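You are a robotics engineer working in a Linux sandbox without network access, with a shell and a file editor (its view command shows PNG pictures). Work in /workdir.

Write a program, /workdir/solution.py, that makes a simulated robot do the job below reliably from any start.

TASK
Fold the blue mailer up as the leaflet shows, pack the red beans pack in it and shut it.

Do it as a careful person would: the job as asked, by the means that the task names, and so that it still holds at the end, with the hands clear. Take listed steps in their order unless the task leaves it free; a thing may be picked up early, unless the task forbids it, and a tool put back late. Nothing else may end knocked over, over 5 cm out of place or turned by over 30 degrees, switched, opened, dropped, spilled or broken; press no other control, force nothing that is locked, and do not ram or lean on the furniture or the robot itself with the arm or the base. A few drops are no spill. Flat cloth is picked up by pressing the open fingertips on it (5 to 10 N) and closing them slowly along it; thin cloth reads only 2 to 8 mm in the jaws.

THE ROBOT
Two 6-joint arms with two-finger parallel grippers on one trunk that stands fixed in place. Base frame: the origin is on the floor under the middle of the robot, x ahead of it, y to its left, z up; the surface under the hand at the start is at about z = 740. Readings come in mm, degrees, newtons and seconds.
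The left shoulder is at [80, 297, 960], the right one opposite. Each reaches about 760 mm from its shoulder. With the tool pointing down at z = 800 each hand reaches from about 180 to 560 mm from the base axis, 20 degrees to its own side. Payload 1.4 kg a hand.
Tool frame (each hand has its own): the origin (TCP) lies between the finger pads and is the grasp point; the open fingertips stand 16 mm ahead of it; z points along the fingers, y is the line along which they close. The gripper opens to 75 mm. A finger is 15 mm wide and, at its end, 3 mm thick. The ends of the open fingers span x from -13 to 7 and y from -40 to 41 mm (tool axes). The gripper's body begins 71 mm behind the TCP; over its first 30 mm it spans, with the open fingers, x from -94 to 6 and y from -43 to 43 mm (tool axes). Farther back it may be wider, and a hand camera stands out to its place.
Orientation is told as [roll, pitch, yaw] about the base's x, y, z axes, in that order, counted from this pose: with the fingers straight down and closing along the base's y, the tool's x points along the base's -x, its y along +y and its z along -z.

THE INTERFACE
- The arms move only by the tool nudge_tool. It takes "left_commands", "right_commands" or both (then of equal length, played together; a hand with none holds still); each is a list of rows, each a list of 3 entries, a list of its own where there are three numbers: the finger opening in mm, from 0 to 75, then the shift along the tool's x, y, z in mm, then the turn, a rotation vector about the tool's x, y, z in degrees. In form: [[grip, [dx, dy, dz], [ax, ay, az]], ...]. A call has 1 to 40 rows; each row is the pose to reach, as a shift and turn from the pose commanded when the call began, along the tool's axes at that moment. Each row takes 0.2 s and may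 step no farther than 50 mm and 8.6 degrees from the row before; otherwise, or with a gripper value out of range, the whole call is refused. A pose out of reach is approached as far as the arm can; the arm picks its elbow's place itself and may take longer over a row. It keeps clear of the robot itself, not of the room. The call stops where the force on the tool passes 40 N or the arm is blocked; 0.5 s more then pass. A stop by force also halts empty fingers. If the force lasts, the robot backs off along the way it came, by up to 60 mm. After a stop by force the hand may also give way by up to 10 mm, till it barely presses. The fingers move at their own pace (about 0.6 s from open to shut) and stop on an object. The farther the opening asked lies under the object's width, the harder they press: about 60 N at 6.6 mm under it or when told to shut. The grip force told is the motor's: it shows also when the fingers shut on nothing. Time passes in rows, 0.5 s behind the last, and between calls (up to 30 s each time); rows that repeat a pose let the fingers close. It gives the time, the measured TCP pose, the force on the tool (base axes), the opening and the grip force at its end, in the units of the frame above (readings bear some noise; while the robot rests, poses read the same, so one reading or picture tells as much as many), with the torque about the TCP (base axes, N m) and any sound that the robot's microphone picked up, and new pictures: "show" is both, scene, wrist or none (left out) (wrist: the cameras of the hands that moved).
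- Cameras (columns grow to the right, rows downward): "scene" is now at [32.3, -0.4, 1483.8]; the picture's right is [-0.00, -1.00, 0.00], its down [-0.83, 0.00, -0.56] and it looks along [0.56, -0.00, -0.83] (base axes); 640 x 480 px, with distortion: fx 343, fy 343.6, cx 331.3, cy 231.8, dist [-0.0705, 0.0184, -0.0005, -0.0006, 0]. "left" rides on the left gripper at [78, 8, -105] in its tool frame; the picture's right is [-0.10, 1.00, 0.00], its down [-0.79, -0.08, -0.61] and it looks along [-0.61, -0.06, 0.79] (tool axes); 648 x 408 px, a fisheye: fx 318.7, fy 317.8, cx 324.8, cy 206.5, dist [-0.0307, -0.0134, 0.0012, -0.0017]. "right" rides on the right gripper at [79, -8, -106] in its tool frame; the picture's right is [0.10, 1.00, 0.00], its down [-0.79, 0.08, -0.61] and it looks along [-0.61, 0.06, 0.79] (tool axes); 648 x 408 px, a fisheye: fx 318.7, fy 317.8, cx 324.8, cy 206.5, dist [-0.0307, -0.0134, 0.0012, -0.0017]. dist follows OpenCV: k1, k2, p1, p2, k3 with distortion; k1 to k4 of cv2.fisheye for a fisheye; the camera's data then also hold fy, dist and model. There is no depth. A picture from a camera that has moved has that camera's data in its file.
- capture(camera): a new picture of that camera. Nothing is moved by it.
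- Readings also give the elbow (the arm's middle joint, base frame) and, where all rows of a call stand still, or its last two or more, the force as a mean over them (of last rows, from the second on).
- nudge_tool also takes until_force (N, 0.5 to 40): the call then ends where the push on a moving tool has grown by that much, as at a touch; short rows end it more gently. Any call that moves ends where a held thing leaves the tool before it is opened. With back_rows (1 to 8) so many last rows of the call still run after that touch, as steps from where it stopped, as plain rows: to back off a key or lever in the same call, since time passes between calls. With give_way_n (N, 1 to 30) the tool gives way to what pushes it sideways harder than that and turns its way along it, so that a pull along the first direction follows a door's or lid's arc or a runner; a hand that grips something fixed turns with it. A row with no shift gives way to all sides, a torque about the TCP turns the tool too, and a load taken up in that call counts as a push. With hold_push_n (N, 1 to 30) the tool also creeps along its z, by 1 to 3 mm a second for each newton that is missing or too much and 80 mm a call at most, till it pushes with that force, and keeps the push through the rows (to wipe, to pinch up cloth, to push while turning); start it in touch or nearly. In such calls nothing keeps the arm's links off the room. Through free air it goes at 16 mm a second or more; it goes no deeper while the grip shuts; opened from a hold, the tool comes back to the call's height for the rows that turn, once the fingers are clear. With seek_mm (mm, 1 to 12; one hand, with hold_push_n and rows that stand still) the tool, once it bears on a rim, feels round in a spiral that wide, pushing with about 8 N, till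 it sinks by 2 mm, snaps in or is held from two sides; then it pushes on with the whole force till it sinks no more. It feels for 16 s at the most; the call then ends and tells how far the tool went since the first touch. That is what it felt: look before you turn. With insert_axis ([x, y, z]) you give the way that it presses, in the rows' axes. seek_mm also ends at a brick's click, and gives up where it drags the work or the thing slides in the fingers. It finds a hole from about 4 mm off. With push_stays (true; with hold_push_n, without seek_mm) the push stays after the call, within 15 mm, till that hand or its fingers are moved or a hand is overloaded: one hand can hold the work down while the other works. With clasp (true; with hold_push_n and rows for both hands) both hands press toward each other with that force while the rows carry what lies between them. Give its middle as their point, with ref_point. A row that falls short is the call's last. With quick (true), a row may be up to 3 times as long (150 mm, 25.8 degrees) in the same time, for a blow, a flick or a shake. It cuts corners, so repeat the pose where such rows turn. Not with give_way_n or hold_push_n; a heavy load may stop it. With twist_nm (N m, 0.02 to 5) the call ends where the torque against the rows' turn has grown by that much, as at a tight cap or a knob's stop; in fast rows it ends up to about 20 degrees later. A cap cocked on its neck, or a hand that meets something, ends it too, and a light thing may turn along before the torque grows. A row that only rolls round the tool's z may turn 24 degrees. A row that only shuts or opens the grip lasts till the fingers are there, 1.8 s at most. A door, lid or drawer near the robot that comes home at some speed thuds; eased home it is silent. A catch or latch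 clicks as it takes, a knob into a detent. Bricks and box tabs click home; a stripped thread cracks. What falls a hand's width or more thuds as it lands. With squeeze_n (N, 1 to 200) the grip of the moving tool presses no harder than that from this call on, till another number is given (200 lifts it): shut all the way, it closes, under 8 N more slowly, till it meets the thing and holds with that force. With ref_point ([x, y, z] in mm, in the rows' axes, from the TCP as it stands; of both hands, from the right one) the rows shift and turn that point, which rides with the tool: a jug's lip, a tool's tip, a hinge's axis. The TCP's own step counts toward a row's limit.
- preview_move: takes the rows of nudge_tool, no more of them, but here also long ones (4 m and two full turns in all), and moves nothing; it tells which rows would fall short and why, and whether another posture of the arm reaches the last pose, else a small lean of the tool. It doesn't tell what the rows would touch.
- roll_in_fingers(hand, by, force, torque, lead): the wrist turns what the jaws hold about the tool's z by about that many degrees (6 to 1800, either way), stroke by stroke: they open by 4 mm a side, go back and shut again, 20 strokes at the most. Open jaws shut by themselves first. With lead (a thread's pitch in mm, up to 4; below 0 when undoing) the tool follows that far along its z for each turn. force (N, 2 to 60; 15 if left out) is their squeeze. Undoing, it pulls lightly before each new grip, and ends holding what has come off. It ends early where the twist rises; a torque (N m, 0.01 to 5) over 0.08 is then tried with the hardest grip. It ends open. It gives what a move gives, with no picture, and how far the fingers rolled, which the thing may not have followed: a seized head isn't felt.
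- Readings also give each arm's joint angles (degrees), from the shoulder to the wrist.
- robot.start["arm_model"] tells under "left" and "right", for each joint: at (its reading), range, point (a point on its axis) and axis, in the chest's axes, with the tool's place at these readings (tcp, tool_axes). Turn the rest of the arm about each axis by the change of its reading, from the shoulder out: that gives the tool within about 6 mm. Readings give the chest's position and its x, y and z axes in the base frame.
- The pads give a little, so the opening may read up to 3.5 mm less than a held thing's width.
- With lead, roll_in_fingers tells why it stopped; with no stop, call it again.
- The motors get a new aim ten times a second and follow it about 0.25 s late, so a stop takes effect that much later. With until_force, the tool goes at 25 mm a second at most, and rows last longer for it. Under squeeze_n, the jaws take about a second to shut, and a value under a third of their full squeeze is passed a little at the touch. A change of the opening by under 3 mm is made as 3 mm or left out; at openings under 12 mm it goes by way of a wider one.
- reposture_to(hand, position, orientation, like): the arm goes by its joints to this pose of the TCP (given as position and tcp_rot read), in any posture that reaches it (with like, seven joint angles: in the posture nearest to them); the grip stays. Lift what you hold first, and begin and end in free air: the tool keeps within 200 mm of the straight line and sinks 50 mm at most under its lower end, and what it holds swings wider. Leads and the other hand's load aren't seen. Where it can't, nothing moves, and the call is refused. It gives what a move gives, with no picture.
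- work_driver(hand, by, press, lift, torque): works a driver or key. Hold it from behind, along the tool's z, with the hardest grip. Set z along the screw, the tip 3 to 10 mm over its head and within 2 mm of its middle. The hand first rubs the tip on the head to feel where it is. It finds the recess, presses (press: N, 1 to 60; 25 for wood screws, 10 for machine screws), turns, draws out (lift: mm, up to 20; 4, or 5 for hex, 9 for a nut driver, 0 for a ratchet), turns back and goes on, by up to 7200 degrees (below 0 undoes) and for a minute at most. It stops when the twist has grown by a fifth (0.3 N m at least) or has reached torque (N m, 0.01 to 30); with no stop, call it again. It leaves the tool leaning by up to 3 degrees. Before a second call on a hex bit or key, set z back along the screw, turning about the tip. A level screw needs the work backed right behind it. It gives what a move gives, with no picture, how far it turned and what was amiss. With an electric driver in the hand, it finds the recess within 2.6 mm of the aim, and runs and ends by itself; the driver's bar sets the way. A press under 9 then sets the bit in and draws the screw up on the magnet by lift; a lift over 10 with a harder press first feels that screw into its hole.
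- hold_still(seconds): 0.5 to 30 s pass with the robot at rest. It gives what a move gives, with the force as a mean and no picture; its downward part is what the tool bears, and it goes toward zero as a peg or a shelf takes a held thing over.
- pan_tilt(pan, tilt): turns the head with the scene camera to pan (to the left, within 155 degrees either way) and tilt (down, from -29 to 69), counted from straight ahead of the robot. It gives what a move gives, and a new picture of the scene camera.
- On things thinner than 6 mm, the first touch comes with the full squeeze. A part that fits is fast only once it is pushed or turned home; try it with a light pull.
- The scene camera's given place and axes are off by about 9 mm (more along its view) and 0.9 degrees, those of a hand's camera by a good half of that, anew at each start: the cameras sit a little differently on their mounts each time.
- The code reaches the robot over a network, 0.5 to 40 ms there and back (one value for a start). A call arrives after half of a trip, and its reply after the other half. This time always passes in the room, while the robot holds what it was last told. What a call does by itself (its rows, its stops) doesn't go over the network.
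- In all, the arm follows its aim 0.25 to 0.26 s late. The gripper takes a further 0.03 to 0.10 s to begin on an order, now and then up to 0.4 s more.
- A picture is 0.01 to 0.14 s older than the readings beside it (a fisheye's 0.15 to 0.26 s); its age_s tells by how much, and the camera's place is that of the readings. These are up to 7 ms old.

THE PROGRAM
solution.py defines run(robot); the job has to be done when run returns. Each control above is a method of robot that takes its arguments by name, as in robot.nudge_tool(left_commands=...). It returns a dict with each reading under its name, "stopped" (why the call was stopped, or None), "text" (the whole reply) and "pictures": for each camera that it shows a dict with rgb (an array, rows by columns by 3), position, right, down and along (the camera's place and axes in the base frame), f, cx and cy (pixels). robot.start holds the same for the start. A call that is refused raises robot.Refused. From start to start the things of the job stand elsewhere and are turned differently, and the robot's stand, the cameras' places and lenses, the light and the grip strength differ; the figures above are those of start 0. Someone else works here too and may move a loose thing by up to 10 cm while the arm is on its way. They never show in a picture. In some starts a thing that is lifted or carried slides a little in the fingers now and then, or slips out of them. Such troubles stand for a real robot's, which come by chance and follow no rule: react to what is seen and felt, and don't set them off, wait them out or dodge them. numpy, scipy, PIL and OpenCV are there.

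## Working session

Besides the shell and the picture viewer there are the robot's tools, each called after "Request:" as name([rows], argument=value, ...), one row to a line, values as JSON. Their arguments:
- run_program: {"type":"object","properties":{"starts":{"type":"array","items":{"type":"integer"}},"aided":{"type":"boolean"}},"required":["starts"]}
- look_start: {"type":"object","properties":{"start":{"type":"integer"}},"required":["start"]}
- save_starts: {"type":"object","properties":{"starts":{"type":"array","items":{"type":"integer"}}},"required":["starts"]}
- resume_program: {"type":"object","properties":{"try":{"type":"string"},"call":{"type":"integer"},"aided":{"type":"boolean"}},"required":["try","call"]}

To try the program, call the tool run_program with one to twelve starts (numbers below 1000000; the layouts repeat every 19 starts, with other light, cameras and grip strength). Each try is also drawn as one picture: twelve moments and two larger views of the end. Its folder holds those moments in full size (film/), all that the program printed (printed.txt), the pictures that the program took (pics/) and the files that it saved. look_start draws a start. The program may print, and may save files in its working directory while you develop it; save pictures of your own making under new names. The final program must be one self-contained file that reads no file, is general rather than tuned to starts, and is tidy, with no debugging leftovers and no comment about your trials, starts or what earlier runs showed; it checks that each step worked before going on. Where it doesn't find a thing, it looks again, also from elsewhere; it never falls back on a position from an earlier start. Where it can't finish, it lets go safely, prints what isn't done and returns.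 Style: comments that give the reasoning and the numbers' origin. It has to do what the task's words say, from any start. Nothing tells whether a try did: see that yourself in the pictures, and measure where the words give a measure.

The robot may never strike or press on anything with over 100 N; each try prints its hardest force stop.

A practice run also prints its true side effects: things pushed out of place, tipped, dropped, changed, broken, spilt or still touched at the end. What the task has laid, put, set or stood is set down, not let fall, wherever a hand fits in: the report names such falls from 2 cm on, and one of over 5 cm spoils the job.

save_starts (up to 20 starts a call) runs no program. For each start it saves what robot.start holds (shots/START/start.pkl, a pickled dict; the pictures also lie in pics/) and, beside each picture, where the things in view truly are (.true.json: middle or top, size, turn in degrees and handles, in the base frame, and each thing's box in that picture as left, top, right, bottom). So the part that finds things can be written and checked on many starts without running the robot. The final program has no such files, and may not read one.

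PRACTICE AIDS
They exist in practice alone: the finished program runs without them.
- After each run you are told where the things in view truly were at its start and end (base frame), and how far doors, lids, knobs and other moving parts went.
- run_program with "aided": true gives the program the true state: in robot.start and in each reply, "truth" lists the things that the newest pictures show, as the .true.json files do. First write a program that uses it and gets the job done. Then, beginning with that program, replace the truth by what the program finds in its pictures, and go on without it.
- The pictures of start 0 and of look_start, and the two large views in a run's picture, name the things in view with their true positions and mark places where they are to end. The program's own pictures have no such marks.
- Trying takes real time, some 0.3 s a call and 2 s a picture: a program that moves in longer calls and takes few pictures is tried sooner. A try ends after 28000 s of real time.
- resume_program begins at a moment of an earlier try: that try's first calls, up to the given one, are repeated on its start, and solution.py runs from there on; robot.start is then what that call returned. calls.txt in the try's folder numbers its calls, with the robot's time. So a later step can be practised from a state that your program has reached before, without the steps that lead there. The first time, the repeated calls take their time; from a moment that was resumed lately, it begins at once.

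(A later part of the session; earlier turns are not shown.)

```bash
cd /workdir/dev; wc -l src/*; cat src/p1_geometry.py src/p2_vision.py
```

```text
  219 src/p1_geometry.py
  328 src/p2_vision.py
  103 src/p2b_fit.py
   46 src/p3_pack.py
  176 src/p4_arms.py
  293 src/p5_job.py
  203 src/p6_walls.py
  168 src/p7_sides.py
  155 src/p8_lid.py
  164 src/p9_steps.py
 1855 total
"""Fold the blue mailer up from its flat blank, put the red pack in it and shut it.

Lengths are in mm, angles in degrees and forces in N. A pose is a 4 x 4 matrix. The mailer's frame has its origin on
the table under the middle of the floor, x toward the lid and z up. A hand's "own" coordinates are those of that frame
with y counted toward the hand's side, so that one description of a move serves either hand.
"""
import re
from contextlib import suppress
from functools import partial

import cv2
import numpy as np
from scipy.ndimage import map_coordinates
from scipy.optimize import least_squares
from scipy.spatial.transform import Rotation


class Trouble(Exception):
    """A step didn't go as planned."""


# ------------------------------------------------------------------------------------------------------------ geometry

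EYE = np.eye(4)
DOWN = np.diag([-1., 1., -1.])  # the tool's axes with the fingers straight down


def cs(a):
    return np.cos(np.radians(a)), np.sin(np.radians(a))


def rx(a):
    c, s = cs(a)
    return np.array([[1, 0, 0], [0, c, -s], [0, s, c]])


def ry(a):
    c, s = cs(a)
    return np.array([[c, 0, s], [0, 1, 0], [-s, 0, c]])


def rz(a):
    c, s = cs(a)
    return np.array([[c, -s, 0], [s, c, 0], [0, 0, 1]])


def T(R=EYE[:3, :3], p=(0, 0, 0)):
    M = EYE.copy()
    M[:3, :3], M[:3, 3] = R, p
    return M


def inv(M):
    return T(M[:3, :3].T, -M[:3, :3].T @ M[:3, 3])


def app(M, points):
    return np.asarray(points, float) @ M[:3, :3].T + M[:3, 3]


def unit(v):
    return v / (np.linalg.norm(v, axis=-1, keepdims=True) + 1e-9)


def exp6(v):
    """The pose with the shift v[:3] and the rotation vector v[3:]."""
    return T(Rotation.from_rotvec(v[3:], degrees=True).as_matrix(), v[:3])


def log6(M):
    return np.r_[M[:3, 3], Rotation.from_matrix(M[:3, :3]).as_rotvec(degrees=True)]


def gap(A, B):
    """Distance and angle between two poses."""
    v = log6(inv(A) @ B)
    return np.array([np.linalg.norm(v[:3]), np.linalg.norm(v[3:])])


def between(A, B, share):
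    return A @ exp6(share * log6(inv(A) @ B))


def lerp(x, xs, ys):
    return float(np.interp(x, xs, ys))


TABLE = 740.  # height of the table top


def lying(x, y, yaw):
    """The pose of a thing that lies on the table."""
    return T(rz(yaw), (x, y, TABLE))


def place_of(M):
    return np.array([M[0, 3], M[1, 3], np.degrees(np.arctan2(M[1, 0], M[0, 0]))])


# ---------------------------------------------------------------------------------------------------------- kinematics

HANDS = ('left', 'right')
OTHER = {'left': 'right', 'right': 'left'}
SIDE = {'left': 1., 'right': -1.}
# Link lengths and joint ranges, as the robot's arm model gives them. The elbow is kept from being straight (at 14).
SHOULDER = np.array([60., 300., 960.])
NECK, UPPER, FORE, CRANK, WRIST, HAND, OFFSET = 20., 264., 245., 60., 73.9, 166.4, 44.
LOWEST = np.array([-148., -88, 22, -88, 2, -118])
HIGHEST = np.array([173., 118, 175, 88, 178, 118])
TIP = np.array([.5, 0, 16.])  # the middle between the fingertips, in the tool's frame
PALM = np.array([6, 0, -64.])  # the edge of the gripper's body between the fingers


def links(hand, q):
    """The frames of the six joints and of the tool."""
    s = SIDE[hand]
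    steps = [T(rz(-s * q[0]), SHOULDER * (1, s, 1)), T(ry(q[1]), (NECK, 0, 0)), T(ry(q[2]), (0, 0, UPPER)),
             T(ry(q[3]), (-CRANK, 0, FORE)), T(rx(-s * (q[4] - 90)), (0, 0, WRIST)), T(rz(-s * q[5])),
             T(p=(OFFSET, 0, HAND))]
    for i in range(1, 7):
        steps[i] = steps[i - 1] @ steps[i]
    return steps


def fk(hand, q):
    return links(hand, q)[-1]


def ik(hand, tool):
    """The joint angles for a pose of the tool, with the elbow up; where the arm is too short, it is overstretched."""
    s = SIDE[hand]
    wrist = app(tool, (-OFFSET, 0, -HAND)) - SHOULDER * (1, s, 1)
    yaw = np.degrees(np.arctan2(wrist[1], wrist[0]))
    wrist, axes = rz(-yaw) @ wrist, rz(-yaw) @ tool[:3, :3]
    swing = s * np.degrees(np.arcsin(np.clip(axes[1, 2], -1, 1)))
    pitch = np.degrees(np.arctan2(axes[0, 2], axes[2, 2])) % 360
    u, v = wrist[0] - NECK - WRIST * cs(pitch)[1], wrist[2] - WRIST * cs(pitch)[0]
    fore = np.hypot(FORE, CRANK)
    cosine = (u * u + v * v - UPPER ** 2 - fore ** 2) / (2 * UPPER * fore)
    bend = np.arccos(max(cosine, -1)) if cosine < 1 else -np.arccosh(cosine)
    q2 = np.degrees(np.arctan2(u, v) - np.arctan2(fore * np.sin(bend), UPPER + fore * cosine))
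    q3 = np.degrees(bend + np.arctan2(CRANK, FORE))
    roll = (ry(pitch) @ rx(-s * swing)).T @ axes
    return np.array([-s * yaw, q2, q3, pitch - q2 - q3, 90 + swing,
                     -s * np.degrees(np.arctan2(roll[1, 0], roll[0, 0]))])


def torques(hand, q, point, force):
    """The joint torques (N m) that make a force at a point of the tool."""
    frames, s = links(hand, q), SIDE[hand]
    p = app(frames[-1], point)
    return np.array([sign * np.cross(M[:3, axis], p - M[:3, 3]) @ force / 1000
                     for M, axis, sign in zip(frames, (2, 1, 1, 1, 0, 2), (-s, 1, 1, 1, -s, -s))])


def tool_pose(reading, hand):
    turn = Rotation.from_euler('xyz', reading[hand + '_tcp_rot'], degrees=True).as_matrix()
    return T(turn @ DOWN, reading[hand + '_position'])


# ---------------------------------------------------------------------------------------------------------- the mailer

CARD = 2.8  # thickness; the creases turn about the card's middle plane
MID = CARD / 2
# Creases of the blank, measured in pictures from above.
WALL_X, LID_X, TUCK_X = 54.1, 116.9, 221.
EAR_Y, WING_Y, OUTER_Y, TOP_Y, INNER_Y, END_Y = 94.8, 86.8, 98.2, 161.2, 168.1, 228.5


def blank_panels():
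    """name: (parent, side of the parent that it hangs on, place of the crease, outline in the flat blank)"""
    def whole(half):
        return half + [(x, -y) for x, y in half[::-1]]

    ear = [(57.5, EAR_Y), (114.2, EAR_Y), (112.9, 119.7), (98.7, 144.4), (61.3, 144.4)]
    panels = {
        'floor': (None, None, None, whole([(-WALL_X, OUTER_Y), (WALL_X, OUTER_Y)])),
        'front': ('floor', '-x', -WALL_X,
                  whole([(-WALL_X, EAR_Y), (-116.7, EAR_Y), (-116.7, 11), (-113, 9.5), (-108, 5)])),
        'back': ('floor', '+x', WALL_X, whole([(WALL_X, EAR_Y), (LID_X, EAR_Y)])),
        'lid': ('back', '+x', LID_X, whole([(LID_X, WING_Y), (TUCK_X, WING_Y)])),
        'tuck': ('lid', '+x', TUCK_X, whole([(TUCK_X, 82), (258, 81.8), (267.5, 78.7), (274.2, 71.7), (277.5, 62)]))}
    for hand, s in SIDE.items():
        for name, parent, y, outline in (
                ('front ear', 'front', EAR_Y, [(-x, y) for x, y in ear]),
                ('back ear', 'back', EAR_Y, ear),
                ('wing', 'lid', WING_Y, [(119.5, WING_Y), (123.7, 101.8), (130.9, 113.2), (141.7, 124.5),
                                         (163.5, 140.2), (195.5, 140.3), (214.6, WING_Y)]),
                ('outer', 'floor', OUTER_Y, [(-55, OUTER_Y), (-55, TOP_Y), (55, TOP_Y), (55, OUTER_Y)]),
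                ('top', hand + ' outer', TOP_Y, [(-52, TOP_Y), (-51, INNER_Y), (51, INNER_Y), (52, TOP_Y)]),
                ('inner', hand + ' top', INNER_Y, [(-51, INNER_Y), (-47.9, END_Y), (47.9, END_Y), (51, INNER_Y)])):
            panels[hand + ' ' + name] = (parent, '+y' if s > 0 else '-y', s * y, [(a, s * b) for a, b in outline])
    return panels


PANELS = blank_panels()


def about_crease(side, where, angle):
    """A turn about a crease of the flat blank that raises the card on that side of it."""
    a = angle if side[0] == '+' else -angle
    R, p = (ry(-a), np.array([where, 0, MID])) if side[1] == 'x' else (rx(a), np.array([0, where, MID]))
    return T(R, p - R @ p)


def tilted(angle):
    """The floor's pose when it is turned up about the back wall's crease."""
    return about_crease('-x', WALL_X, angle)


def panel_frames(fold):
    """For each panel the pose that takes it from the flat blank to its place. fold gives the creases' angles by their
    panels' names; the floor's is its tilt, and the back wall's counts from the table."""
    frames = {'floor': tilted(fold.get('floor', 0))}
    for name, (parent, side, where, _) in list(PANELS.items())[1:]:
        frames[name] = (EYE if name == 'back' else frames[parent]) @ about_crease(side, where, fold.get(name, 0))
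    return frames


# -------------------------------------------------------------------------------------------------------------- vision

def blank_map(cell=.25):
    """The flat blank as an image that holds each panel's number, -1 beside it. Gives a function that reads it."""
    corner, image = np.array([-125., -235.]), np.full((int(410 / cell), int(470 / cell)), -1, np.int8)
    for i, (*_, outline) in enumerate(PANELS.values()):
        cv2.fillPoly(image, [np.round((outline - corner) / cell).astype(np.int32)[:, ::-1].copy()], i)

    def panel_at(x, y):
        return image[np.clip((x - corner[0]) / cell + .5, 0, image.shape[0] - 1).astype(int),
                     np.clip((y - corner[1]) / cell + .5, 0, image.shape[1] - 1).astype(int)]
    return panel_at


panel_at = blank_map()


def edge_samples(spacing=5.):
    """Points along every panel's border in the flat blank: their panel, place and outward direction."""
    rows = []
    for i, (*_, outline) in enumerate(PANELS.values()):
        corners = np.array(outline, float)
        for a, b in zip(corners, np.roll(corners, -1, 0)):
            out = unit(b - a)[::-1] * (1, -1)
            out *= -1 if panel_at(*(a + b) / 2 + out) == i else 1
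            count = int((np.linalg.norm(b - a) - 2) / spacing + .5)
            rows += [(i, *(a + (b - a) * (k + .5) / count), MID, *out, 0) for k in range(count)]
    rows = np.array(rows)
    return rows[:, 0].astype(int), rows[:, 1:4], rows[:, 4:]


EDGE_PANEL, EDGE_POINT, EDGE_OUT = edge_samples()
EDGE_CUT = panel_at(*(EDGE_POINT + EDGE_OUT).T[:2]) < 0  # the others are creases
FACE_POINT = np.array([(x, y, MID) for x in np.arange(-112., 275, 12) for y in np.arange(-222., 223, 12)
                       if panel_at(x, y) >= 0])
FACE_PANEL = panel_at(*FACE_POINT.T[:2]).astype(int)


def stacked_frames(fold):
    return np.array(list(panel_frames(fold).values()))


def folded(frames, panels, points):
    """Where points of the flat blank come to lie."""
    return np.einsum('nij,nj->ni', frames[panels, :3, :3], points) + frames[panels, :3, 3]


def card_hit(frames, origin, directions):
    """For each panel and ray, how far the ray goes till it meets the panel (inf where it passes by)."""
    start = np.einsum('pij,pi->pj', frames[:, :3, :3], origin - frames[:, :3, 3])[..., None]
    d = frames[:, :3, :3].transpose(0, 2, 1) @ directions.T
    t = (MID - start[:, 2]) / (d[:, 2] + 1e-9)
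    met = panel_at(start[:, 0] + t * d[:, 0], start[:, 1] + t * d[:, 1]) == np.arange(len(frames))[:, None]
    return np.where(met & (t > 0), t, np.inf)


class Shot:
    """A picture, with its lens, its camera's place as told and the colour images that the searches run on."""

    def __init__(self, camera, picture, reading):
        self.camera = camera
        self.focal, self.centre = np.array([picture['f'], picture['fy']]), np.array([picture['cx'], picture['cy']])
        self.dist, self.fisheye = np.array(picture['dist'], float), picture['model'] == 'fisheye'
        u, _, v = np.linalg.svd(np.c_[picture['right'], picture['down'], picture['along']])
        self.told = T(u @ v, picture['position'])
        if camera in HANDS:
            tool = tool_pose(reading, camera)
            self.joints, self.mount = ik(camera, tool), inv(tool) @ self.told
            self.opening = reading[camera + '_opening']
        self.rgb = cv2.GaussianBlur(picture['rgb'].astype(np.float32), (0, 0), .7)
        self.red, _, blue = cv2.split(self.rgb)
        self.cool = blue - self.red  # high on the card, low on wood
        self.blueness = self.cool / (blue + self.red + 25)  # the same, whatever the light
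        # Blue speaks for the card and light things against it; the black hands may hide it, so they count for nothing.
        self.card = np.clip((self.blueness - .1) / .12, 0, 1)
        self.light = ((self.blueness < .07) & (self.red > 80)).astype(np.float32)
        # A cut edge is a thin brown line in the blue. Wider gaps than the card is thick are something else.
        self.slack = 4 if camera in HANDS else 2  # pixels by which a model's edge may miss and still count
        smooth, disc = cv2.GaussianBlur(self.blueness, (0, 0), self.slack / 4), np.ones((2 * self.slack + 3,) * 2, np.uint8)
        closed = cv2.morphologyEx(smooth, cv2.MORPH_CLOSE, disc)
        self.line = (closed - smooth) * (closed > .2)
        self.near_line = cv2.dilate(np.clip(self.line / .05 - 1, 0, 1), np.ones((self.slack + 1,) * 2, np.uint8))

    def project(self, points):
        """Pixels of points that are given in the camera's frame."""
        k, xy = self.dist, points[..., :2]
        if self.fisheye:
            r = np.linalg.norm(xy, axis=-1, keepdims=True) + 1e-9
            t = np.arctan2(r, points[..., 2:])
            t2 = np.minimum(t * t, 2.2)
            xy = xy * t / r * (1 + t2 * (k[0] + t2 * (k[1] + t2 * (k[2] + t2 * k[3]))))
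        else:
            xy = xy / np.maximum(points[..., 2:], 1.)
            r2 = np.minimum((xy * xy).sum(-1, keepdims=True), 3.)
            skew = k[[3, 2]]
            xy = xy * (1 + r2 * (k[0] + r2 * (k[1] + r2 * k[4])) + 2 * (xy @ skew)[..., None]) + r2 * skew
        return self.centre + self.focal * xy

    @staticmethod
    def read(image, pixels):
        return map_coordinates(image, [pixels[..., 1], pixels[..., 0]], order=1, cval=0.)

    def from_above(self, image, camera, height, xs, ys):
        """An image resampled on a level grid in the base frame."""
        x, y = np.meshgrid(xs, ys, indexing='ij')
        pixels = self.project(app(inv(camera), np.stack([x, y, 0 * x + height], -1))).astype(np.float32)
        return cv2.remap(image.astype(np.float32), pixels[..., 0], pixels[..., 1], cv2.INTER_LINEAR)

    def find_outline(self, pixels, normals, reach):
        """Search along the normals for steps from the card to something light. Gives the offsets and which hold."""
        steps = np.arange(-reach - 3, reach + 3.1, .5)
        line = pixels[:, None] + steps[:, None] * normals[:, None]
        blueness, cool, red = (self.read(image, line) for image in (self.blueness, self.cool, self.red))
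        # The black fingers aren't blue either, but they are as dark in red as the card is.
        fits = (blueness[:, :-12] > .15) & (blueness[:, 12:] < .07) & (red[:, 12:] > np.maximum(red[:, :-12] + 35, 80))
        drop = (cool[:, 4:-8] - cool[:, 8:-4]) * fits
        return peaks(drop, cool[:, 5:-7] - cool[:, 7:-5], steps[6:-6], 10)

    def find_cut(self, pixels, normals, reach):
        """The same for cut edges that are seen against the card."""
        steps = np.arange(-reach - 1, reach + 1.1, .5)
        line = self.read(self.line, pixels[:, None] + steps[:, None] * normals[:, None])
        return peaks(line, line, steps, .07)

    def outline_marks(self, pixels, normals):
        """For each point of a supposed outline, how far the picture speaks for it and how far against."""
        inner, outer = pixels - self.slack * normals, pixels + self.slack * normals
        return (self.read(self.card, inner) * self.read(self.light, outer),
                self.read(self.light, inner) + self.read(self.card, outer))


def peaks(strength, sharp, steps, least):
    """For each row the offset of its strongest (and of equal ones the nearest) peak, and whether it is strong."""
    best = np.argmax(strength * (1 - .3 * abs(steps) / steps[-1]), 1)
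    near = np.clip(best[:, None] + np.arange(-4, 5), 0, len(steps) - 1)
    weight = np.maximum(np.take_along_axis(sharp, near, 1), 0) ** 2 + 1e-9
    return (weight * steps[near]).sum(1) / weight.sum(1), strength[np.arange(len(best)), best] > least


def edge_points(shot, camera, frames, inner=False):
    """The edge samples that a camera (pose in the mailer's frame) sees on the mailer's outline, and with inner also
    the cut edges that it sees against the card: their panels, places in the flat blank, pixels, outward normals in
    the picture, and whether they are on the outline."""
    M, eye = frames[EDGE_PANEL], camera[:3, 3]
    out, face = np.einsum('nij,nj->ni', M[:, :3, :3], EDGE_OUT), M[:, :3, 2]
    middle = folded(frames, EDGE_PANEL, EDGE_POINT)
    distance = np.linalg.norm(eye - middle, axis=1)
    sight, along = unit(eye - middle), np.cross(out, face)
    facing, away = (sight * out).sum(1), unit(np.cross(sight, along))
    away *= np.sign((away * out).sum(1))[:, None]
    # The blue ends at the outer face's edge; where the dark cut shows there, it ends about in the middle of that.
    lift = np.sign((away * face).sum(1)) * np.where(EDGE_CUT & (facing > 0), 0, MID)
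    points = middle + lift[:, None] * face
    usable = abs((sight * along).sum(1)) < .95
    outline = usable.copy()
    for beside in (1., 4., 4 + 3.5 * distance[:, None] / shot.focal[0]):  # the last: room for some pixels of table
        outline[outline] = np.isinf(card_hit(frames, eye, unit(middle + beside * away - eye)[outline])).all(0)
    keep = usable & EDGE_CUT & ~outline & (facing > .3) & inner
    keep[keep] = (card_hit(frames, eye, -sight[keep]) > distance[keep] - 4).all(0)
    keep |= outline
    pixels, ahead, outside = shot.project(app(inv(camera), [points[keep] + d for d in (0, along[keep], away[keep])]))
    normals = unit(ahead - pixels)[:, ::-1] * (1, -1)
    normals *= np.sign(((outside - pixels) * normals).sum(1))[:, None]
    return EDGE_PANEL[keep], EDGE_POINT[keep] + lift[keep, None] * (0, 0, 1), pixels, normals, outline[keep]


def robust_step(misfit, size, scale, prior, gone=0.):
    """One reweighted Gauss-Newton step from zero for misfit(x), whose outliers beyond scale count little. The prior
    (an information matrix) holds it near where it began, which is gone behind."""
    e = misfit(np.zeros(size))
    J = np.stack([(misfit(.01 * d) - e) / .01 for d in np.eye(size)], 1)
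    weight = 1 / (1 + (e / scale) ** 2)
    information = J.T @ (J * weight[:, None])
    return -np.linalg.solve(information + prior, J.T @ (weight * e) + (prior * gone).sum(1)), information, e


def aim_camera(shot, camera, span):
    """Turn a camera (pose in the flat blank's frame) by up to span degrees till the outline lies on the picture's."""
    card, table = (cv2.GaussianBlur(image, (0, 0), 3) for image in (shot.card, shot.light))
    turns = np.arange(-span, span + .1)
    grid = np.stack(np.meshgrid(turns, turns), -1).reshape(-1, 2)
    shifts = np.radians(grid[:, None]) * shot.focal
    _, points, _, normals, _ = edge_points(shot, camera, stacked_frames({}))
    found = []
    for roll in turns[::2]:
        rolled = camera @ T(rz(roll))
        pixels = shot.project(app(inv(rolled), points[::2])) + shifts
        score = (shot.read(card, pixels - 6 * normals[::2]) * shot.read(table, pixels + 6 * normals[::2])).sum(1)
        u, v = grid[score.argmax()]
        found.append((score.max(), rolled @ exp6(np.array([0, 0, 0, v, -u, 0]))))
    return max(found, key=lambda f: f[0])[1]


def locate_camera(shot, camera, reaches):
    """Fit a camera's pose in the flat blank's frame to the outline. Gives it with its covariance, or None."""
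    for reach in reaches:
        _, points, pixels, normals, _ = edge_points(shot, camera, stacked_frames({}))
        offsets, found = shot.find_outline(pixels, normals, reach)
        if found.sum() < 40:
            return None
        points, pixels, normals, offsets = points[found], pixels[found], normals[found], offsets[found]
        for _ in range(4):
            step, information, e = robust_step(
                lambda x: ((shot.project(app(inv(camera @ exp6(x)), points)) - pixels) * normals).sum(1) - offsets,
                6, reach / 4, 1e-3 * np.eye(6))
            camera = camera @ exp6(step)
    if (abs(e) < 1).sum() < max(40, .7 * len(e)):
        return None
    # Neighbouring samples share their errors, so each counts as a whole pixel uncertain.
    return camera, np.linalg.inv(information + 1e-3 * np.eye(6))


def match_shape(evidence, outlines, turns, cell):
    """The place (row, column, turn) where a flat shape covers the most evidence, and the share that it covers."""
    half = int(max(np.hypot(*np.transpose(o)).max() for o in outlines) / cell) + 2
    padded = cv2.copyMakeBorder(evidence, half, half, half, half, cv2.BORDER_CONSTANT, value=0)
    best = (-np.inf, None)
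    for turn in turns:
        shape = np.zeros((2 * half + 1, 2 * half + 1), np.float32)
        for outline in outlines:
            corners = (np.array(outline) @ rz(turn)[:2, :2].T / cell + half)[:, ::-1]
            cv2.fillPoly(shape, [np.round(corners * 8).astype(np.int32)], 1., shift=3)
        _, score, _, (column, row) = cv2.minMaxLoc(cv2.matchTemplate(padded, shape / shape.sum(), cv2.TM_CCORR))
        best = max(best, (score, (row, column, turn)))
    return best[1], best[0]


def find_blank(shot, camera):
    """The flat blank's rough pose from one picture, or None."""
    cell = 5.
    xs, ys = np.arange(50, 850, cell), np.arange(-400, 700, cell)
    (row, column, turn), share = match_shape(shot.from_above(shot.card - shot.light, camera, TABLE + CARD, xs, ys),
                                             [p[3] for p in PANELS.values()], range(-180, 180, 3), cell)
    return lying(xs[row], ys[column], turn) if share > .45 else None


FINGER_END = np.array([5.5, 2, 15.5])  # the corner of a fingertip that stands out in its camera's picture


def find_fingertips(shot):
    """Where the two open fingers end in their hand's picture: the points in the tool's frame and their pixels."""
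    found = []
    for side in (1, -1):
        point = (FINGER_END + (0, shot.opening / 2, 0)) * (1, side, 1)
        corner = np.round(shot.project(app(inv(shot.mount), point))) - 40
        steps = np.arange(0, 80, .25)
        light = shot.read(shot.rgb.max(2), corner + np.stack(np.meshgrid(steps, steps), -1))
        black = np.percentile(light[-20:], 5)
        level = black + 25
        for _ in range(2):  # the second time halfway between the finger and what lies behind its end
            _, labels = cv2.connectedComponents((light < level).astype(np.uint8))
            finger = labels == np.bincount(labels[-1], minlength=2)[1:].argmax() + 1
            rows, columns = np.nonzero(finger)
            if len(rows) == 0 or rows[0] < 20:
                break
            column = columns[rows < rows[0] + 12].mean()
            level = (black + np.median(light[rows[0] - 20:rows[0] - 10, int(column)])) / 2
        else:
            if level > black + 22 and 12 < finger[rows[0] + 20].sum() < 48:  # clear against it, and as slim as it is
                found.append((point, corner + np.array([column, rows[0]]) / 4))
    return found


class Calibration:
    """The joints' zero errors, the shoulders' shifts and the cameras' mounting errors, fitted to all sightings of
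    the flat blank."""

    # Expected sizes of the errors, from the robot's description.
    JOINT_ERROR, SHOULDER_ERROR = np.array([1., 1, 1.5, 2.5, 2.5, 2.5]), np.full(3, 15.)
    MOUNT_ERROR = {'left': np.repeat([3., .35], 3), 'right': np.repeat([3., .35], 3), 'scene': np.array([5, 5, 12, .6, .6, .6])}
    TIP_ERROR, WORKING = 3., np.array([20, 30, 110, 40, 90, 0.])  # the fingertips' error in a working posture
    SCATTER = np.repeat([.7, .15], 3)  # what these errors don't explain of a camera's pose: play, sag and blur

    def __init__(self):
        self.joints = {hand: np.zeros(6) for hand in HANDS}
        self.shoulders = {hand: np.zeros(3) for hand in HANDS}
        self.mounts = {camera: np.zeros(6) for camera in self.MOUNT_ERROR}
        self.places = []  # the blank's x, y and yaw, each time that it lay elsewhere
        self.sightings, self.fingertips = [], []

    def tool(self, hand, joints):
        """Where a hand truly is at these readings of its joints."""
        return T(p=self.shoulders[hand]) @ fk(hand, joints + self.joints[hand])

    def camera(self, shot):
        """Where a picture's camera truly was, in the base frame."""
        name = shot.camera
        mount = self.tool(name, shot.joints) @ shot.mount if name in HANDS else shot.told
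        return mount @ exp6(self.mounts[name])

    def blank(self):
        return lying(*self.places[-1])

    def add(self, shot):
        """Take in a picture of the blank at its latest place. Tells whether the outline was found in it."""
        camera = inv(self.blank()) @ self.camera(shot)
        known = sum(s[0].camera == shot.camera for s in self.sightings) >= 3
        if shot.camera in HANDS:
            self.fingertips += [(shot, *tip) for tip in find_fingertips(shot)]
            found = locate_camera(shot, aim_camera(shot, camera, 3 if known else 8), (20, 10, 5, 3, 2))
        else:
            found = locate_camera(shot, camera, (8, 4, 2, 2))
        if found is None:
            return False
        camera, covariance = found
        covariance = covariance + np.diag(self.SCATTER ** 2)
        self.sightings.append((shot, len(self.places) - 1, inv(camera), np.linalg.cholesky(np.linalg.inv(covariance)).T))
        self.solve()
        return True

    def solve(self):
        parts = [*self.joints.values(), *self.shoulders.values(), *self.mounts.values(), *self.places]
        sizes = np.concatenate([self.JOINT_ERROR] * 2 + [self.SHOULDER_ERROR] * 2 + list(self.MOUNT_ERROR.values()))
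        start = np.concatenate(parts)

        def misfit(x):
            for part, values in zip(parts, np.split(x, np.cumsum([len(p) for p in parts]))):
                part[:] = values
            seen = [weights @ log6(back @ inv(lying(*self.places[i])) @ self.camera(shot))
                    for shot, i, back, weights in self.sightings]
            seen += [shot.project(app(inv(shot.mount @ exp6(self.mounts[shot.camera])), point)) - pixel
                     for shot, point, pixel in self.fingertips]
            seen += [(self.tool(hand, self.WORKING) - fk(hand, self.WORKING))[:3, 3] / self.TIP_ERROR for hand in HANDS]
            return np.concatenate(seen + [x[:len(sizes)] / sizes, (x - start)[len(sizes):] / 100])

        misfit(least_squares(misfit, start, loss='soft_l1', f_scale=2., max_nfev=12).x)
```

```bash
cd /workdir/dev; cat src/p4_arms.py src/p7_sides.py
```

```text
# ---------------------------------------------------------------------------------------------------------------- arms
# The joints are soft: a hand pushes with a force if it is commanded as far beyond its place as that force bends them.
# So a waypoint is a pose of the fingertips' middle, an opening and the force that the hand is to push with there.

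STIFFNESS = np.array([80., 80, 80, 10, 10, 10])  # N m a radian, from how far the joints give under a known push
FRICTION = np.array([.22, .7, .6, .42, .42, .38])  # degrees that each joint stays behind its command, as read
NO_FORCE = np.zeros(3)


class Arm:
    def __init__(self, hand, reading, calibration):
        self.hand, self.calibration = hand, calibration
        self.command = tool_pose(reading, hand)  # what the robot counts its rows from
        self.command_known = True
        self.direction = np.zeros(6)  # the way each joint last moved, which tells how its friction holds it
        self.contact = TIP  # the point of the tool where forces act
        self.way = (self.tips(reading), min(reading[hand + '_opening'], 75.), NO_FORCE)

    def tips(self, reading):
        """Where the fingertips truly are."""
        return self.calibration.tool(self.hand, ik(self.hand, tool_pose(reading, self.hand))) @ T(p=TIP)

    def joints(self, tips):
        return ik(self.hand, T(p=-self.calibration.shoulders[self.hand]) @ tips @ T(p=-TIP))

    def bent(self, way):
        """The joint commands that make a waypoint's pose and force, but for friction."""
        q = self.joints(way[0])
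        bend = np.degrees(torques(self.hand, q, self.contact, way[2]) / STIFFNESS)
        return q - self.calibration.joints[self.hand] + bend

    def margins(self, way):
        """Degrees left to each joint's limits, as commanded and as it comes to stand."""
        q = np.array([self.bent(way), self.joints(way[0])])
        return np.minimum(q - LOWEST, HIGHEST - q).min(0)

    def room(self, way):
        return self.margins(way).min()

    def within_reach(self, way):
        """A waypoint, turned about the fingertips by as little as keeps the joints off their limits."""
        def turned(v):
            return way[0] @ exp6(np.r_[0, 0, 0, v]), *way[1:]

        if self.room(way) >= 2:
            return way
        turn = least_squares(lambda v: np.r_[v / 10, np.minimum(self.margins(turned(v)) - 2, 0)], np.zeros(3)).x
        if np.linalg.norm(turn) > 15 or self.room(turned(turn)) < 1:
            raise Trouble(f"the {self.hand} hand can't reach")
        return turned(turn)

    def step_to(self, way):
        """The tool pose to command for the next waypoint."""
        self.direction = np.clip(self.direction + (self.joints(way[0]) - self.joints(self.way[0])) / .15, -1, 1)
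        self.way = way
        return fk(self.hand, self.bent(way) + FRICTION * self.direction)


def blend(a, b, share):
    return between(a[0], b[0], share), a[1] + (b[1] - a[1]) * share, a[2] + (b[2] - a[2]) * share


def raised(way, height):
    return T(p=(0, 0, height)) @ way[0], way[1], way[2]


def forceless(way):
    return way[0], way[1], NO_FORCE


def opened(way, opening):
    return way[0], opening, way[2]


class Arms:
    """Both arms, moved by waypoints."""

    ROW = np.array([49., 8.4])  # the longest step of a row

    def __init__(self, robot, calibration):
        self.robot, self.reading, self.clicks = robot, robot.start, 0
        self.arm = {hand: Arm(hand, self.reading, calibration) for hand in HANDS}

    def call(self, name, **arguments):
        try:
            reply = getattr(self.robot, name)(**arguments)
        except self.robot.Refused as refusal:
            raise Trouble(f'{name} was refused: {refusal}')
        self.reading = {**self.reading, 'stopped': None, 'pictures': {}, **reply}
        self.clicks += str(reply.get('heard')).count('click')
        return self.reading

    def shots(self):
        """The pictures that came with the last reply."""
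        return [Shot(camera, picture, self.reading) for camera, picture in self.reading['pictures'].items()]

    def capture(self, camera):
        return Shot(camera, self.call('capture', camera=camera)['pictures'][camera], self.reading)

    def wait(self, seconds):
        self.call('hold_still', seconds=seconds)

    def way(self, hand):
        return self.arm[hand].way

    def tips(self, hand):
        return self.arm[hand].tips(self.reading)

    def lag(self, hand):
        """From the fingertips to their waypoint."""
        return (self.way(hand)[0] - self.tips(hand))[:3, 3]

    def opening(self, hand):
        return self.reading[hand + '_opening']

    def jaws(self, hand, opening, squeeze=200):
        """Open or shut a hand where it is, and wait for the fingers. Gives the opening that they come to."""
        self.move({hand: [opened(self.way(hand), opening)]}, rest=2 if squeeze == 200 else 5, squeeze_n=squeeze)
        return self.opening(hand)

    def resync(self):
        """After a stop the robot counts from a pose that it doesn't tell. Name one anew, in free air."""
        for hand, arm in self.arm.items():
            if not arm.command_known:
                turn = Rotation.from_matrix(arm.command[:3, :3] @ DOWN).as_euler('xyz', degrees=True)
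                self.call('reposture_to', hand=hand, position=arm.command[:3, 3].tolist(), orientation=turn.tolist())
                arm.command_known = True

    def move(self, ways, step=35., rest=0, **options):
        """Take the hands through their lists of waypoints, in step, and stay for rest rows at the last ones."""
        longest = max(map(len, ways.values()))
        ways = {hand: [self.way(hand)] + w + w[-1:] * (longest - len(w)) for hand, w in ways.items()}
        path = []
        for i in range(longest):
            # At most step mm, 7 degrees and 4 N a row, so that the soft joints keep up.
            count = int(max(max(*gap(w[i][0], w[i + 1][0]) / (step, 7), np.linalg.norm(w[i + 1][2] - w[i][2]) / 4)
                            for w in ways.values())) + 1
            path += [{hand: self.arm[hand].within_reach(blend(w[i], w[i + 1], k / count)) for hand, w in ways.items()}
                     for k in range(1, count + 1)]
        rows = [{hand: (self.arm[hand].step_to(way), way[1]) for hand, way in point.items()} for point in path]
        self.play(rows + rows[-1:] * rest, options)

    def play(self, rows, options):
        """Send rows, each a tool pose and an opening by hand, in as few calls as will do."""
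        for _ in range(20):
            short, last = [], {hand: self.arm[hand].command for hand in rows[0]}
            for row in rows:
                count = int(max((gap(last[hand], row[hand][0]) / self.ROW).max() for hand in row)) + 1
                short += [{hand: (between(last[hand], pose, k / count), opening)
                           for hand, (pose, opening) in row.items()} for k in range(1, count + 1)]
                last = {hand: pose for hand, (pose, _) in row.items()}
            sent, rows = short[:40], short[40:]
            arguments = {k: v for k, v in options.items() if k != 'show' or not rows}
            for hand in last:
                steps = [log6(inv(self.arm[hand].command) @ row[hand][0]) for row in sent]
                arguments[hand + '_commands'] = [[min(float(row[hand][1]), 75.), v[:3].tolist(), v[3:].tolist()]
                                                 for row, v in zip(sent, steps)]
            reply = self.call('nudge_tool', **arguments)
            for hand in last:
                self.arm[hand].command = sent[-1][hand][0]
            why = reply['stopped'] or ('a row fell short' if 'short by' in reply['text'] else None)
            if why:
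                held = {hand: (arm.command, arm.way[1]) for hand, arm in self.arm.items()}
                for hand, arm in self.arm.items():
                    arm.command, arm.command_known = tool_pose(reply, hand), False
                if 'left the tool' not in why:
                    for hand, arm in self.arm.items():  # jaws that grip stay shut
                        arm.way = (arm.tips(reply), self.opening(hand) * (reply[hand + '_finger_force'] < 3), NO_FORCE)
                    raise Trouble(why)
                # Card that gives way between the jaws counts as lost. Go on; the steps check their grips themselves.
                rows = [{**held, **row} for row in short[max(int(re.search(r'row (\d+)', why)[1]) - 1, 0):]]
            if not rows:
                return
        raise Trouble('the move is stopped again and again')


# --------------------------------------------------------------------------------------------- the ears and the sides

def by_ear(side, angle, reach, out, z):
    """A point beside an ear of an upright wall, and the direction that folds it in."""
    c, s = cs(angle)
    normal = np.array([side * c, s, 0])
    return np.array([side * WALL_X, EAR_Y, z]) + reach * np.array([-side * s, c, 0]) + out * normal, -normal


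def path_at(table, angle):
    """The row of a table (first column: an angle) for an angle, interpolated."""
    return [lerp(angle, np.array(table)[:, 0], column) for column in np.array(table).T[1:]]


# How a fingertip takes an ear round. It climbs while the ear swings to the middle and comes down again beyond it,
# which keeps the wall upright; else the ear's lower edge would jam on the flap.
#             angle reach out   z  turn    lean   force
EAR_PATH = {
    BACK: [(-20, 36, 7, 18, 5, 0, 53, 0), (0, 36, 7, 19, 5, -2, 51, 1.3), (20, 36, 7, 20, -3, -9, 46, 2.6),
           (40, 37, 7, 23, -10, -25, 42, 1.9), (55, 38, 7, 26, -8, -38, 39, 1.4), (65, 40, 7, 28, 10, -46, 34, 1.2),
           (75, 41, 7, 30, 45, -45, 30, 1), (85, 40, 7, 31, 80, -34, 35, 1), (95, 38, 6, 32, 90, -26, 36, .9),
           (125, 34, 5, 24, 90, -24, 34, .8), (160, 34, 3, 14, 90, -25, 30, .8)],
    FRONT: [(-20, 41, 4, 14, 90, -18, 16, 0), (0, 41, 4, 14, 90, -18, 16, 0), (15, 42, 6, 16, 90, -18, 22, 2.2),
            (30, 42, 9, 23, 90, -15, 31, 1.5), (45, 41, 9, 29, 90, -12, 37, 1), (60, 39, 9, 34, 90, -8, 40, 1),
            (90, 35, 8, 38, 90, -3, 40, .8), (120, 33, 10, 28, 90, 0, 36, .8), (140, 32, 9, 21, 90, 3, 36, .8),
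            (162, 30, 7, 14, 90, 5, 36, .8)]}


def ear_pusher(job, hand, side, angle, effort=1., highest=99):
    reach, out, z, turn, *lean, newtons = path_at(EAR_PATH[side], angle)
    p, inward = by_ear(side, angle, reach, out, min(z, highest))
    return job.at(hand, p, turn, lean, force=effort * newtons * inward)


def hold_floor(job, hand, newtons):
    """Press on the floor between the walls. So turned, the hand clears them, the lid and the other hand's work."""
    way = job.at(hand, (-16, 50, 5), 90, (-7, 24))
    job.press_down(hand, [job.at(hand, (-10, 115, 120), 85, (-15, 32)), job.at(hand, (-9, 56, 60), 90, (-14, 32)),
                          *(raised(way, z) for z in (16, 7, 3, 0))], newtons)


def fold_back_ear(job, hand):
    job.move({hand: [job.at(hand, (20, 190, 110), 10, (-5, 35)), job.at(hand, (78, 180, 70), 5, (0, 53)),
                     job.at(hand, (78, 150, 35), 5, (0, 53))]
              + [ear_pusher(job, hand, BACK, a) for a in (-20, 0, 10, 20, 40, 55, 65, 75, 85, 95, 110, 125, 140, 160)]})
    job.arms.wait(3)
    job.move({hand: [ear_pusher(job, hand, BACK, a, effort, 16) for a, effort in ((140, .6), (125, .3), (110, 0), (95, 0))]
              + [job.at(hand, (18, 130, 25), 90, (-18, 36)), job.at(hand, (-15, 150, 70), 90, (-10, 28))]})


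def fold_front_ear(job, hand):
    job.move({hand: [raised(ear_pusher(job, hand, FRONT, -20), 54)]
              + [ear_pusher(job, hand, FRONT, a) for a in (-20, 0, 8, 15, 22, 30, 45, 60, 75, 90, 105, 120, 140, 152, 162)]})
    job.arms.wait(4)
    job.move({hand: [ear_pusher(job, hand, FRONT, a, effort, 16) for a, effort in ((140, .6), (120, .3), (100, 0), (80, 0))]
              + [job.at(hand, (-20, 140, 90), 90, (-5, 30))]})


def right_back_wall(job, hand):
    """Folding an ear drags its wall open a little; a touch brings it back upright."""
    def way(angle, newtons):
        return job.at(hand, by_wall(BACK, angle, 115, 78, 7), 0, (6, 45), force=wall_force(BACK, angle, newtons))

    job.move({hand: [job.at(hand, (60, 215, 130), 0, (0, 40)), job.at(hand, (125, 170, 110), 0, (2, 45)),
                     way(62, 0), way(72, 0), way(82, .6), way(92, 1.2)]}, rest=2)
    job.move({hand: [way(85, .5), way(75, 0), way(62, 0), job.at(hand, (120, 175, 110), 0, (2, 45)),
                     job.at(hand, (20, 200, 120), 20, (0, 35))]})


def right_front_wall(job, hand):
    def way(angle, newtons):
        return job.at(hand, by_wall(FRONT, angle, 50, 80, 5), 90, (-8, 30), force=wall_force(FRONT, angle, newtons))

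    above = job.at(hand, (-75, 120, 100), 90, (-8, 28))
    job.move({hand: [above, way(62, 0), way(78, 0), way(85, 1), way(93, 2)]}, rest=2)
    job.move({hand: [way(85, .5), way(75, 0), way(62, 0), above, job.at(hand, (-40, 200, 110), 30, (-8, 25))]})


def roll_flap(job, hand, start):
    """Roll the curled end of a flap right over onto the rest, so that it keeps a hook of about 100 degrees.
    While the end rises the finger overhangs it and presses it toward its crease, or the flap's root would yield."""
    def way(angle, effort=1.):
        lean, z = lerp(angle, (15, 45, 75, 105, 135), (28, 14, 2, 2, 24)), MID + angle / 60
        if angle < 106:
            p = on_flap(-20, 170, angle, 61.5, z) - lerp(angle, (10, 20, 45, 105), (11, 15, 14, 21)) * slant(lean - 18)
        else:
            p = on_flap(-20, 167, angle, lerp(angle, (105, 150), (41, 44)), z) - flap_force(angle, 0, 3.5)
        force = flap_force(angle, lerp(angle, (10, 20, 45, 75, 105, 130), (0, 3, 3, 2, 1, 0)),
                           lerp(angle, (10, 25, 75, 120, 165, 178), (0, 2.5, 2.8, 2, 1.5, 6)))
        return job.at(hand, p, 0, (lerp(angle, (25, 90), (-5, -17)), lean), force=effort * force)

    beside = (T(p=job.own(hand, (0, 12, 0))) @ way(start - 2)[0], 0, NO_FORCE)
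    job.move({hand: [raised(beside, 60 if start > 30 else 20)]}, rest=2)
    job.move({hand: [beside] + [way(a) for a in (12, 20, 27, 36, 46, 56, 66, 76, 90, 105) if a >= start]})
    job.move({hand: [way(a) for a in (120, 135, 150, 165, 178)]}, rest=12)
    job.move({hand: [way(165, .8), way(145, .5), way(125, .2), way(110, 0), job.at(hand, (-15, 175, 55), 0, (-12, 15)),
                     job.at(hand, (-10, 195, 80), 0, (-5, 20)), job.at(hand, (-10, 210, 110), 0, (-5, 25))]})


def stand_flap(job, hand, length=70.5):
    """Stand the hooked flap up: lift its nose by friction, get a pad under it and push it upright."""
    def nose(angle, force, out=0, z=0):
        opening = max(lerp(angle, (2, 28), (40, 66)), lerp(z, (7, 45), (40, 68)))  # the hook stays between the fingers
        return job.at(hand, on_flap(-34, OUTER_Y, angle, length + out, z + .5), -8,
                      (lerp(angle, (5, 30), (-9, -17)), lerp(angle, (5, 35), (16, 26))), opening, 1, force)

    def lift(angle):
        return flap_force(angle, 6, lerp(angle, (0, 18, 35), (0, 3.3, 2)))

    def under(angle, out=0):
        lean = lerp(angle, (45, 88), (45, 25))
        if angle < 45:
            p = on_flap(-16, OUTER_Y, angle, length + out) - 12 * slant(lean)
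        else:
            p = on_flap(-16, OUTER_Y, angle, lerp(angle, (45, 88), (58, 53)), MID) - flap_force(angle, 0, MID)
        force = flap_force(angle, lerp(angle, (10, 20, 45), (0, .7, 0)), lerp(angle, (10, 20), (0, 1.3)))
        return job.at(hand, NO_FORCE, 0, (-19, 0), lerp(angle, (10, 25), (70, 73)), 1, force, T(rx(-lean), p))

    job.move({hand: [nose(0, NO_FORCE, 22, z) for z in (100, 80, 45)] + [nose(0, NO_FORCE, 12, 20)]})
    if job.fold[hand + ' outer'] < 10:
        job.move({hand: [nose(0, NO_FORCE, 9, 7), nose(0, (0, 0, -1), 7, .9)]
                  + [nose(0, force, 0, .9) for force in ((0, -1, -3), (0, -6, -4), (0, -6, -1))]
                  + [nose(a, lift(a)) for a in (2, 5, 10, 15, 20, 27, 34)]}, step=9, rest=2)
        job.move({hand: [nose(25, lift(25) / 2), nose(16, NO_FORCE, 3), nose(12, NO_FORCE, 12)]})
    job.move({hand: [under(11, 12)] + [under(a) for a in (11, 18, 26, 35, 45, 55, 66, 77, 88)]})


def astride_side(job, hand, inner, outer, force, x=20, lean=-41):
    """The jaws over a side wall, with the tips of the inner and the outer finger at these (y, z)."""
    (y, z), (dy, dz) = np.add(inner, outer) / 2, np.subtract(outer, inner)
    return job.at(hand, NO_FORCE, 0, (lean, 0), np.hypot(dy, dz), 0, force,
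                  T(rx(np.degrees(np.arctan2(dz, dy))), (x, y, z)))


def lock_flap(job, hand):
    """Close the jaws round the hooked flap, which takes its end down inside the ears, and press its ridge with the
    palm till both tabs click into the floor's slots. The hand leans far back, so that the palm reaches the ridge."""
    def way(z, opening, newtons, out=0):
        return job.at(hand, (20, EAR_Y + out, z), 0, (-41, 0), opening, 0, (.2 * newtons, 0, -newtons))

    job.move({hand: [astride_side(job, hand, (54, 80), (100, 55), (0, -1, 0), -16, -19),
                     astride_side(job, hand, (54, 82), (100, 54), (1, -1, 0), -4, -33),
                     astride_side(job, hand, (54, 82), (100, 54), (1, -1, 0))]}, rest=1)
    job.move({hand: [astride_side(job, hand, *row) for row in (
        ((56, 62), (100, 46), (0, -.5, -.5)), ((60, 50), (100, 39), (0, 0, -1)), ((66, 38), (100, 32), (0, 0, -1.5)),
        ((72, 27), (100, 25), (0, -.5, -1.5)))]}, step=7, rest=1)
    arms, holder = job.arms, OTHER[hand]
    # The closing jaws centre the wall between them, so the mailer has to be free to follow.
    job.move({hand: [way(22, 18, 1, -4)]}, rest=1)
    job.withdraw(holder)
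    arms.arm[hand].contact = PALM
    # The tabs meet the slots when the wall is as thick as its three layers and their play.
    for opening in (9.8, 9.2, 10.3):
        job.move({hand: [way(21, 18, 1)]}, rest=1)
        arms.jaws(hand, opening)
        for newtons in range(4, 33, 4):
            if arms.clicks < 2 and abs(arms.opening(hand) - opening) < 1:
                job.move({hand: [way(13, opening, newtons)]}, rest=2)
        if arms.clicks >= 2:
            job.move({hand: [way(12, opening, 1), way(17, opening, -1)]})  # else the opening fingers drag the ridge
            break
        job.move({hand: [way(21, opening, 1)]})
    arms.jaws(hand, 26)
    arms.arm[hand].contact = TIP
    job.move({hand: [way(30, 30, 0), job.at(hand, (5, 95, 80), 0, (-35, 0), 30),
                     job.at(hand, (-20, 160, 120), 10, (-25, 10), 30)]})
```

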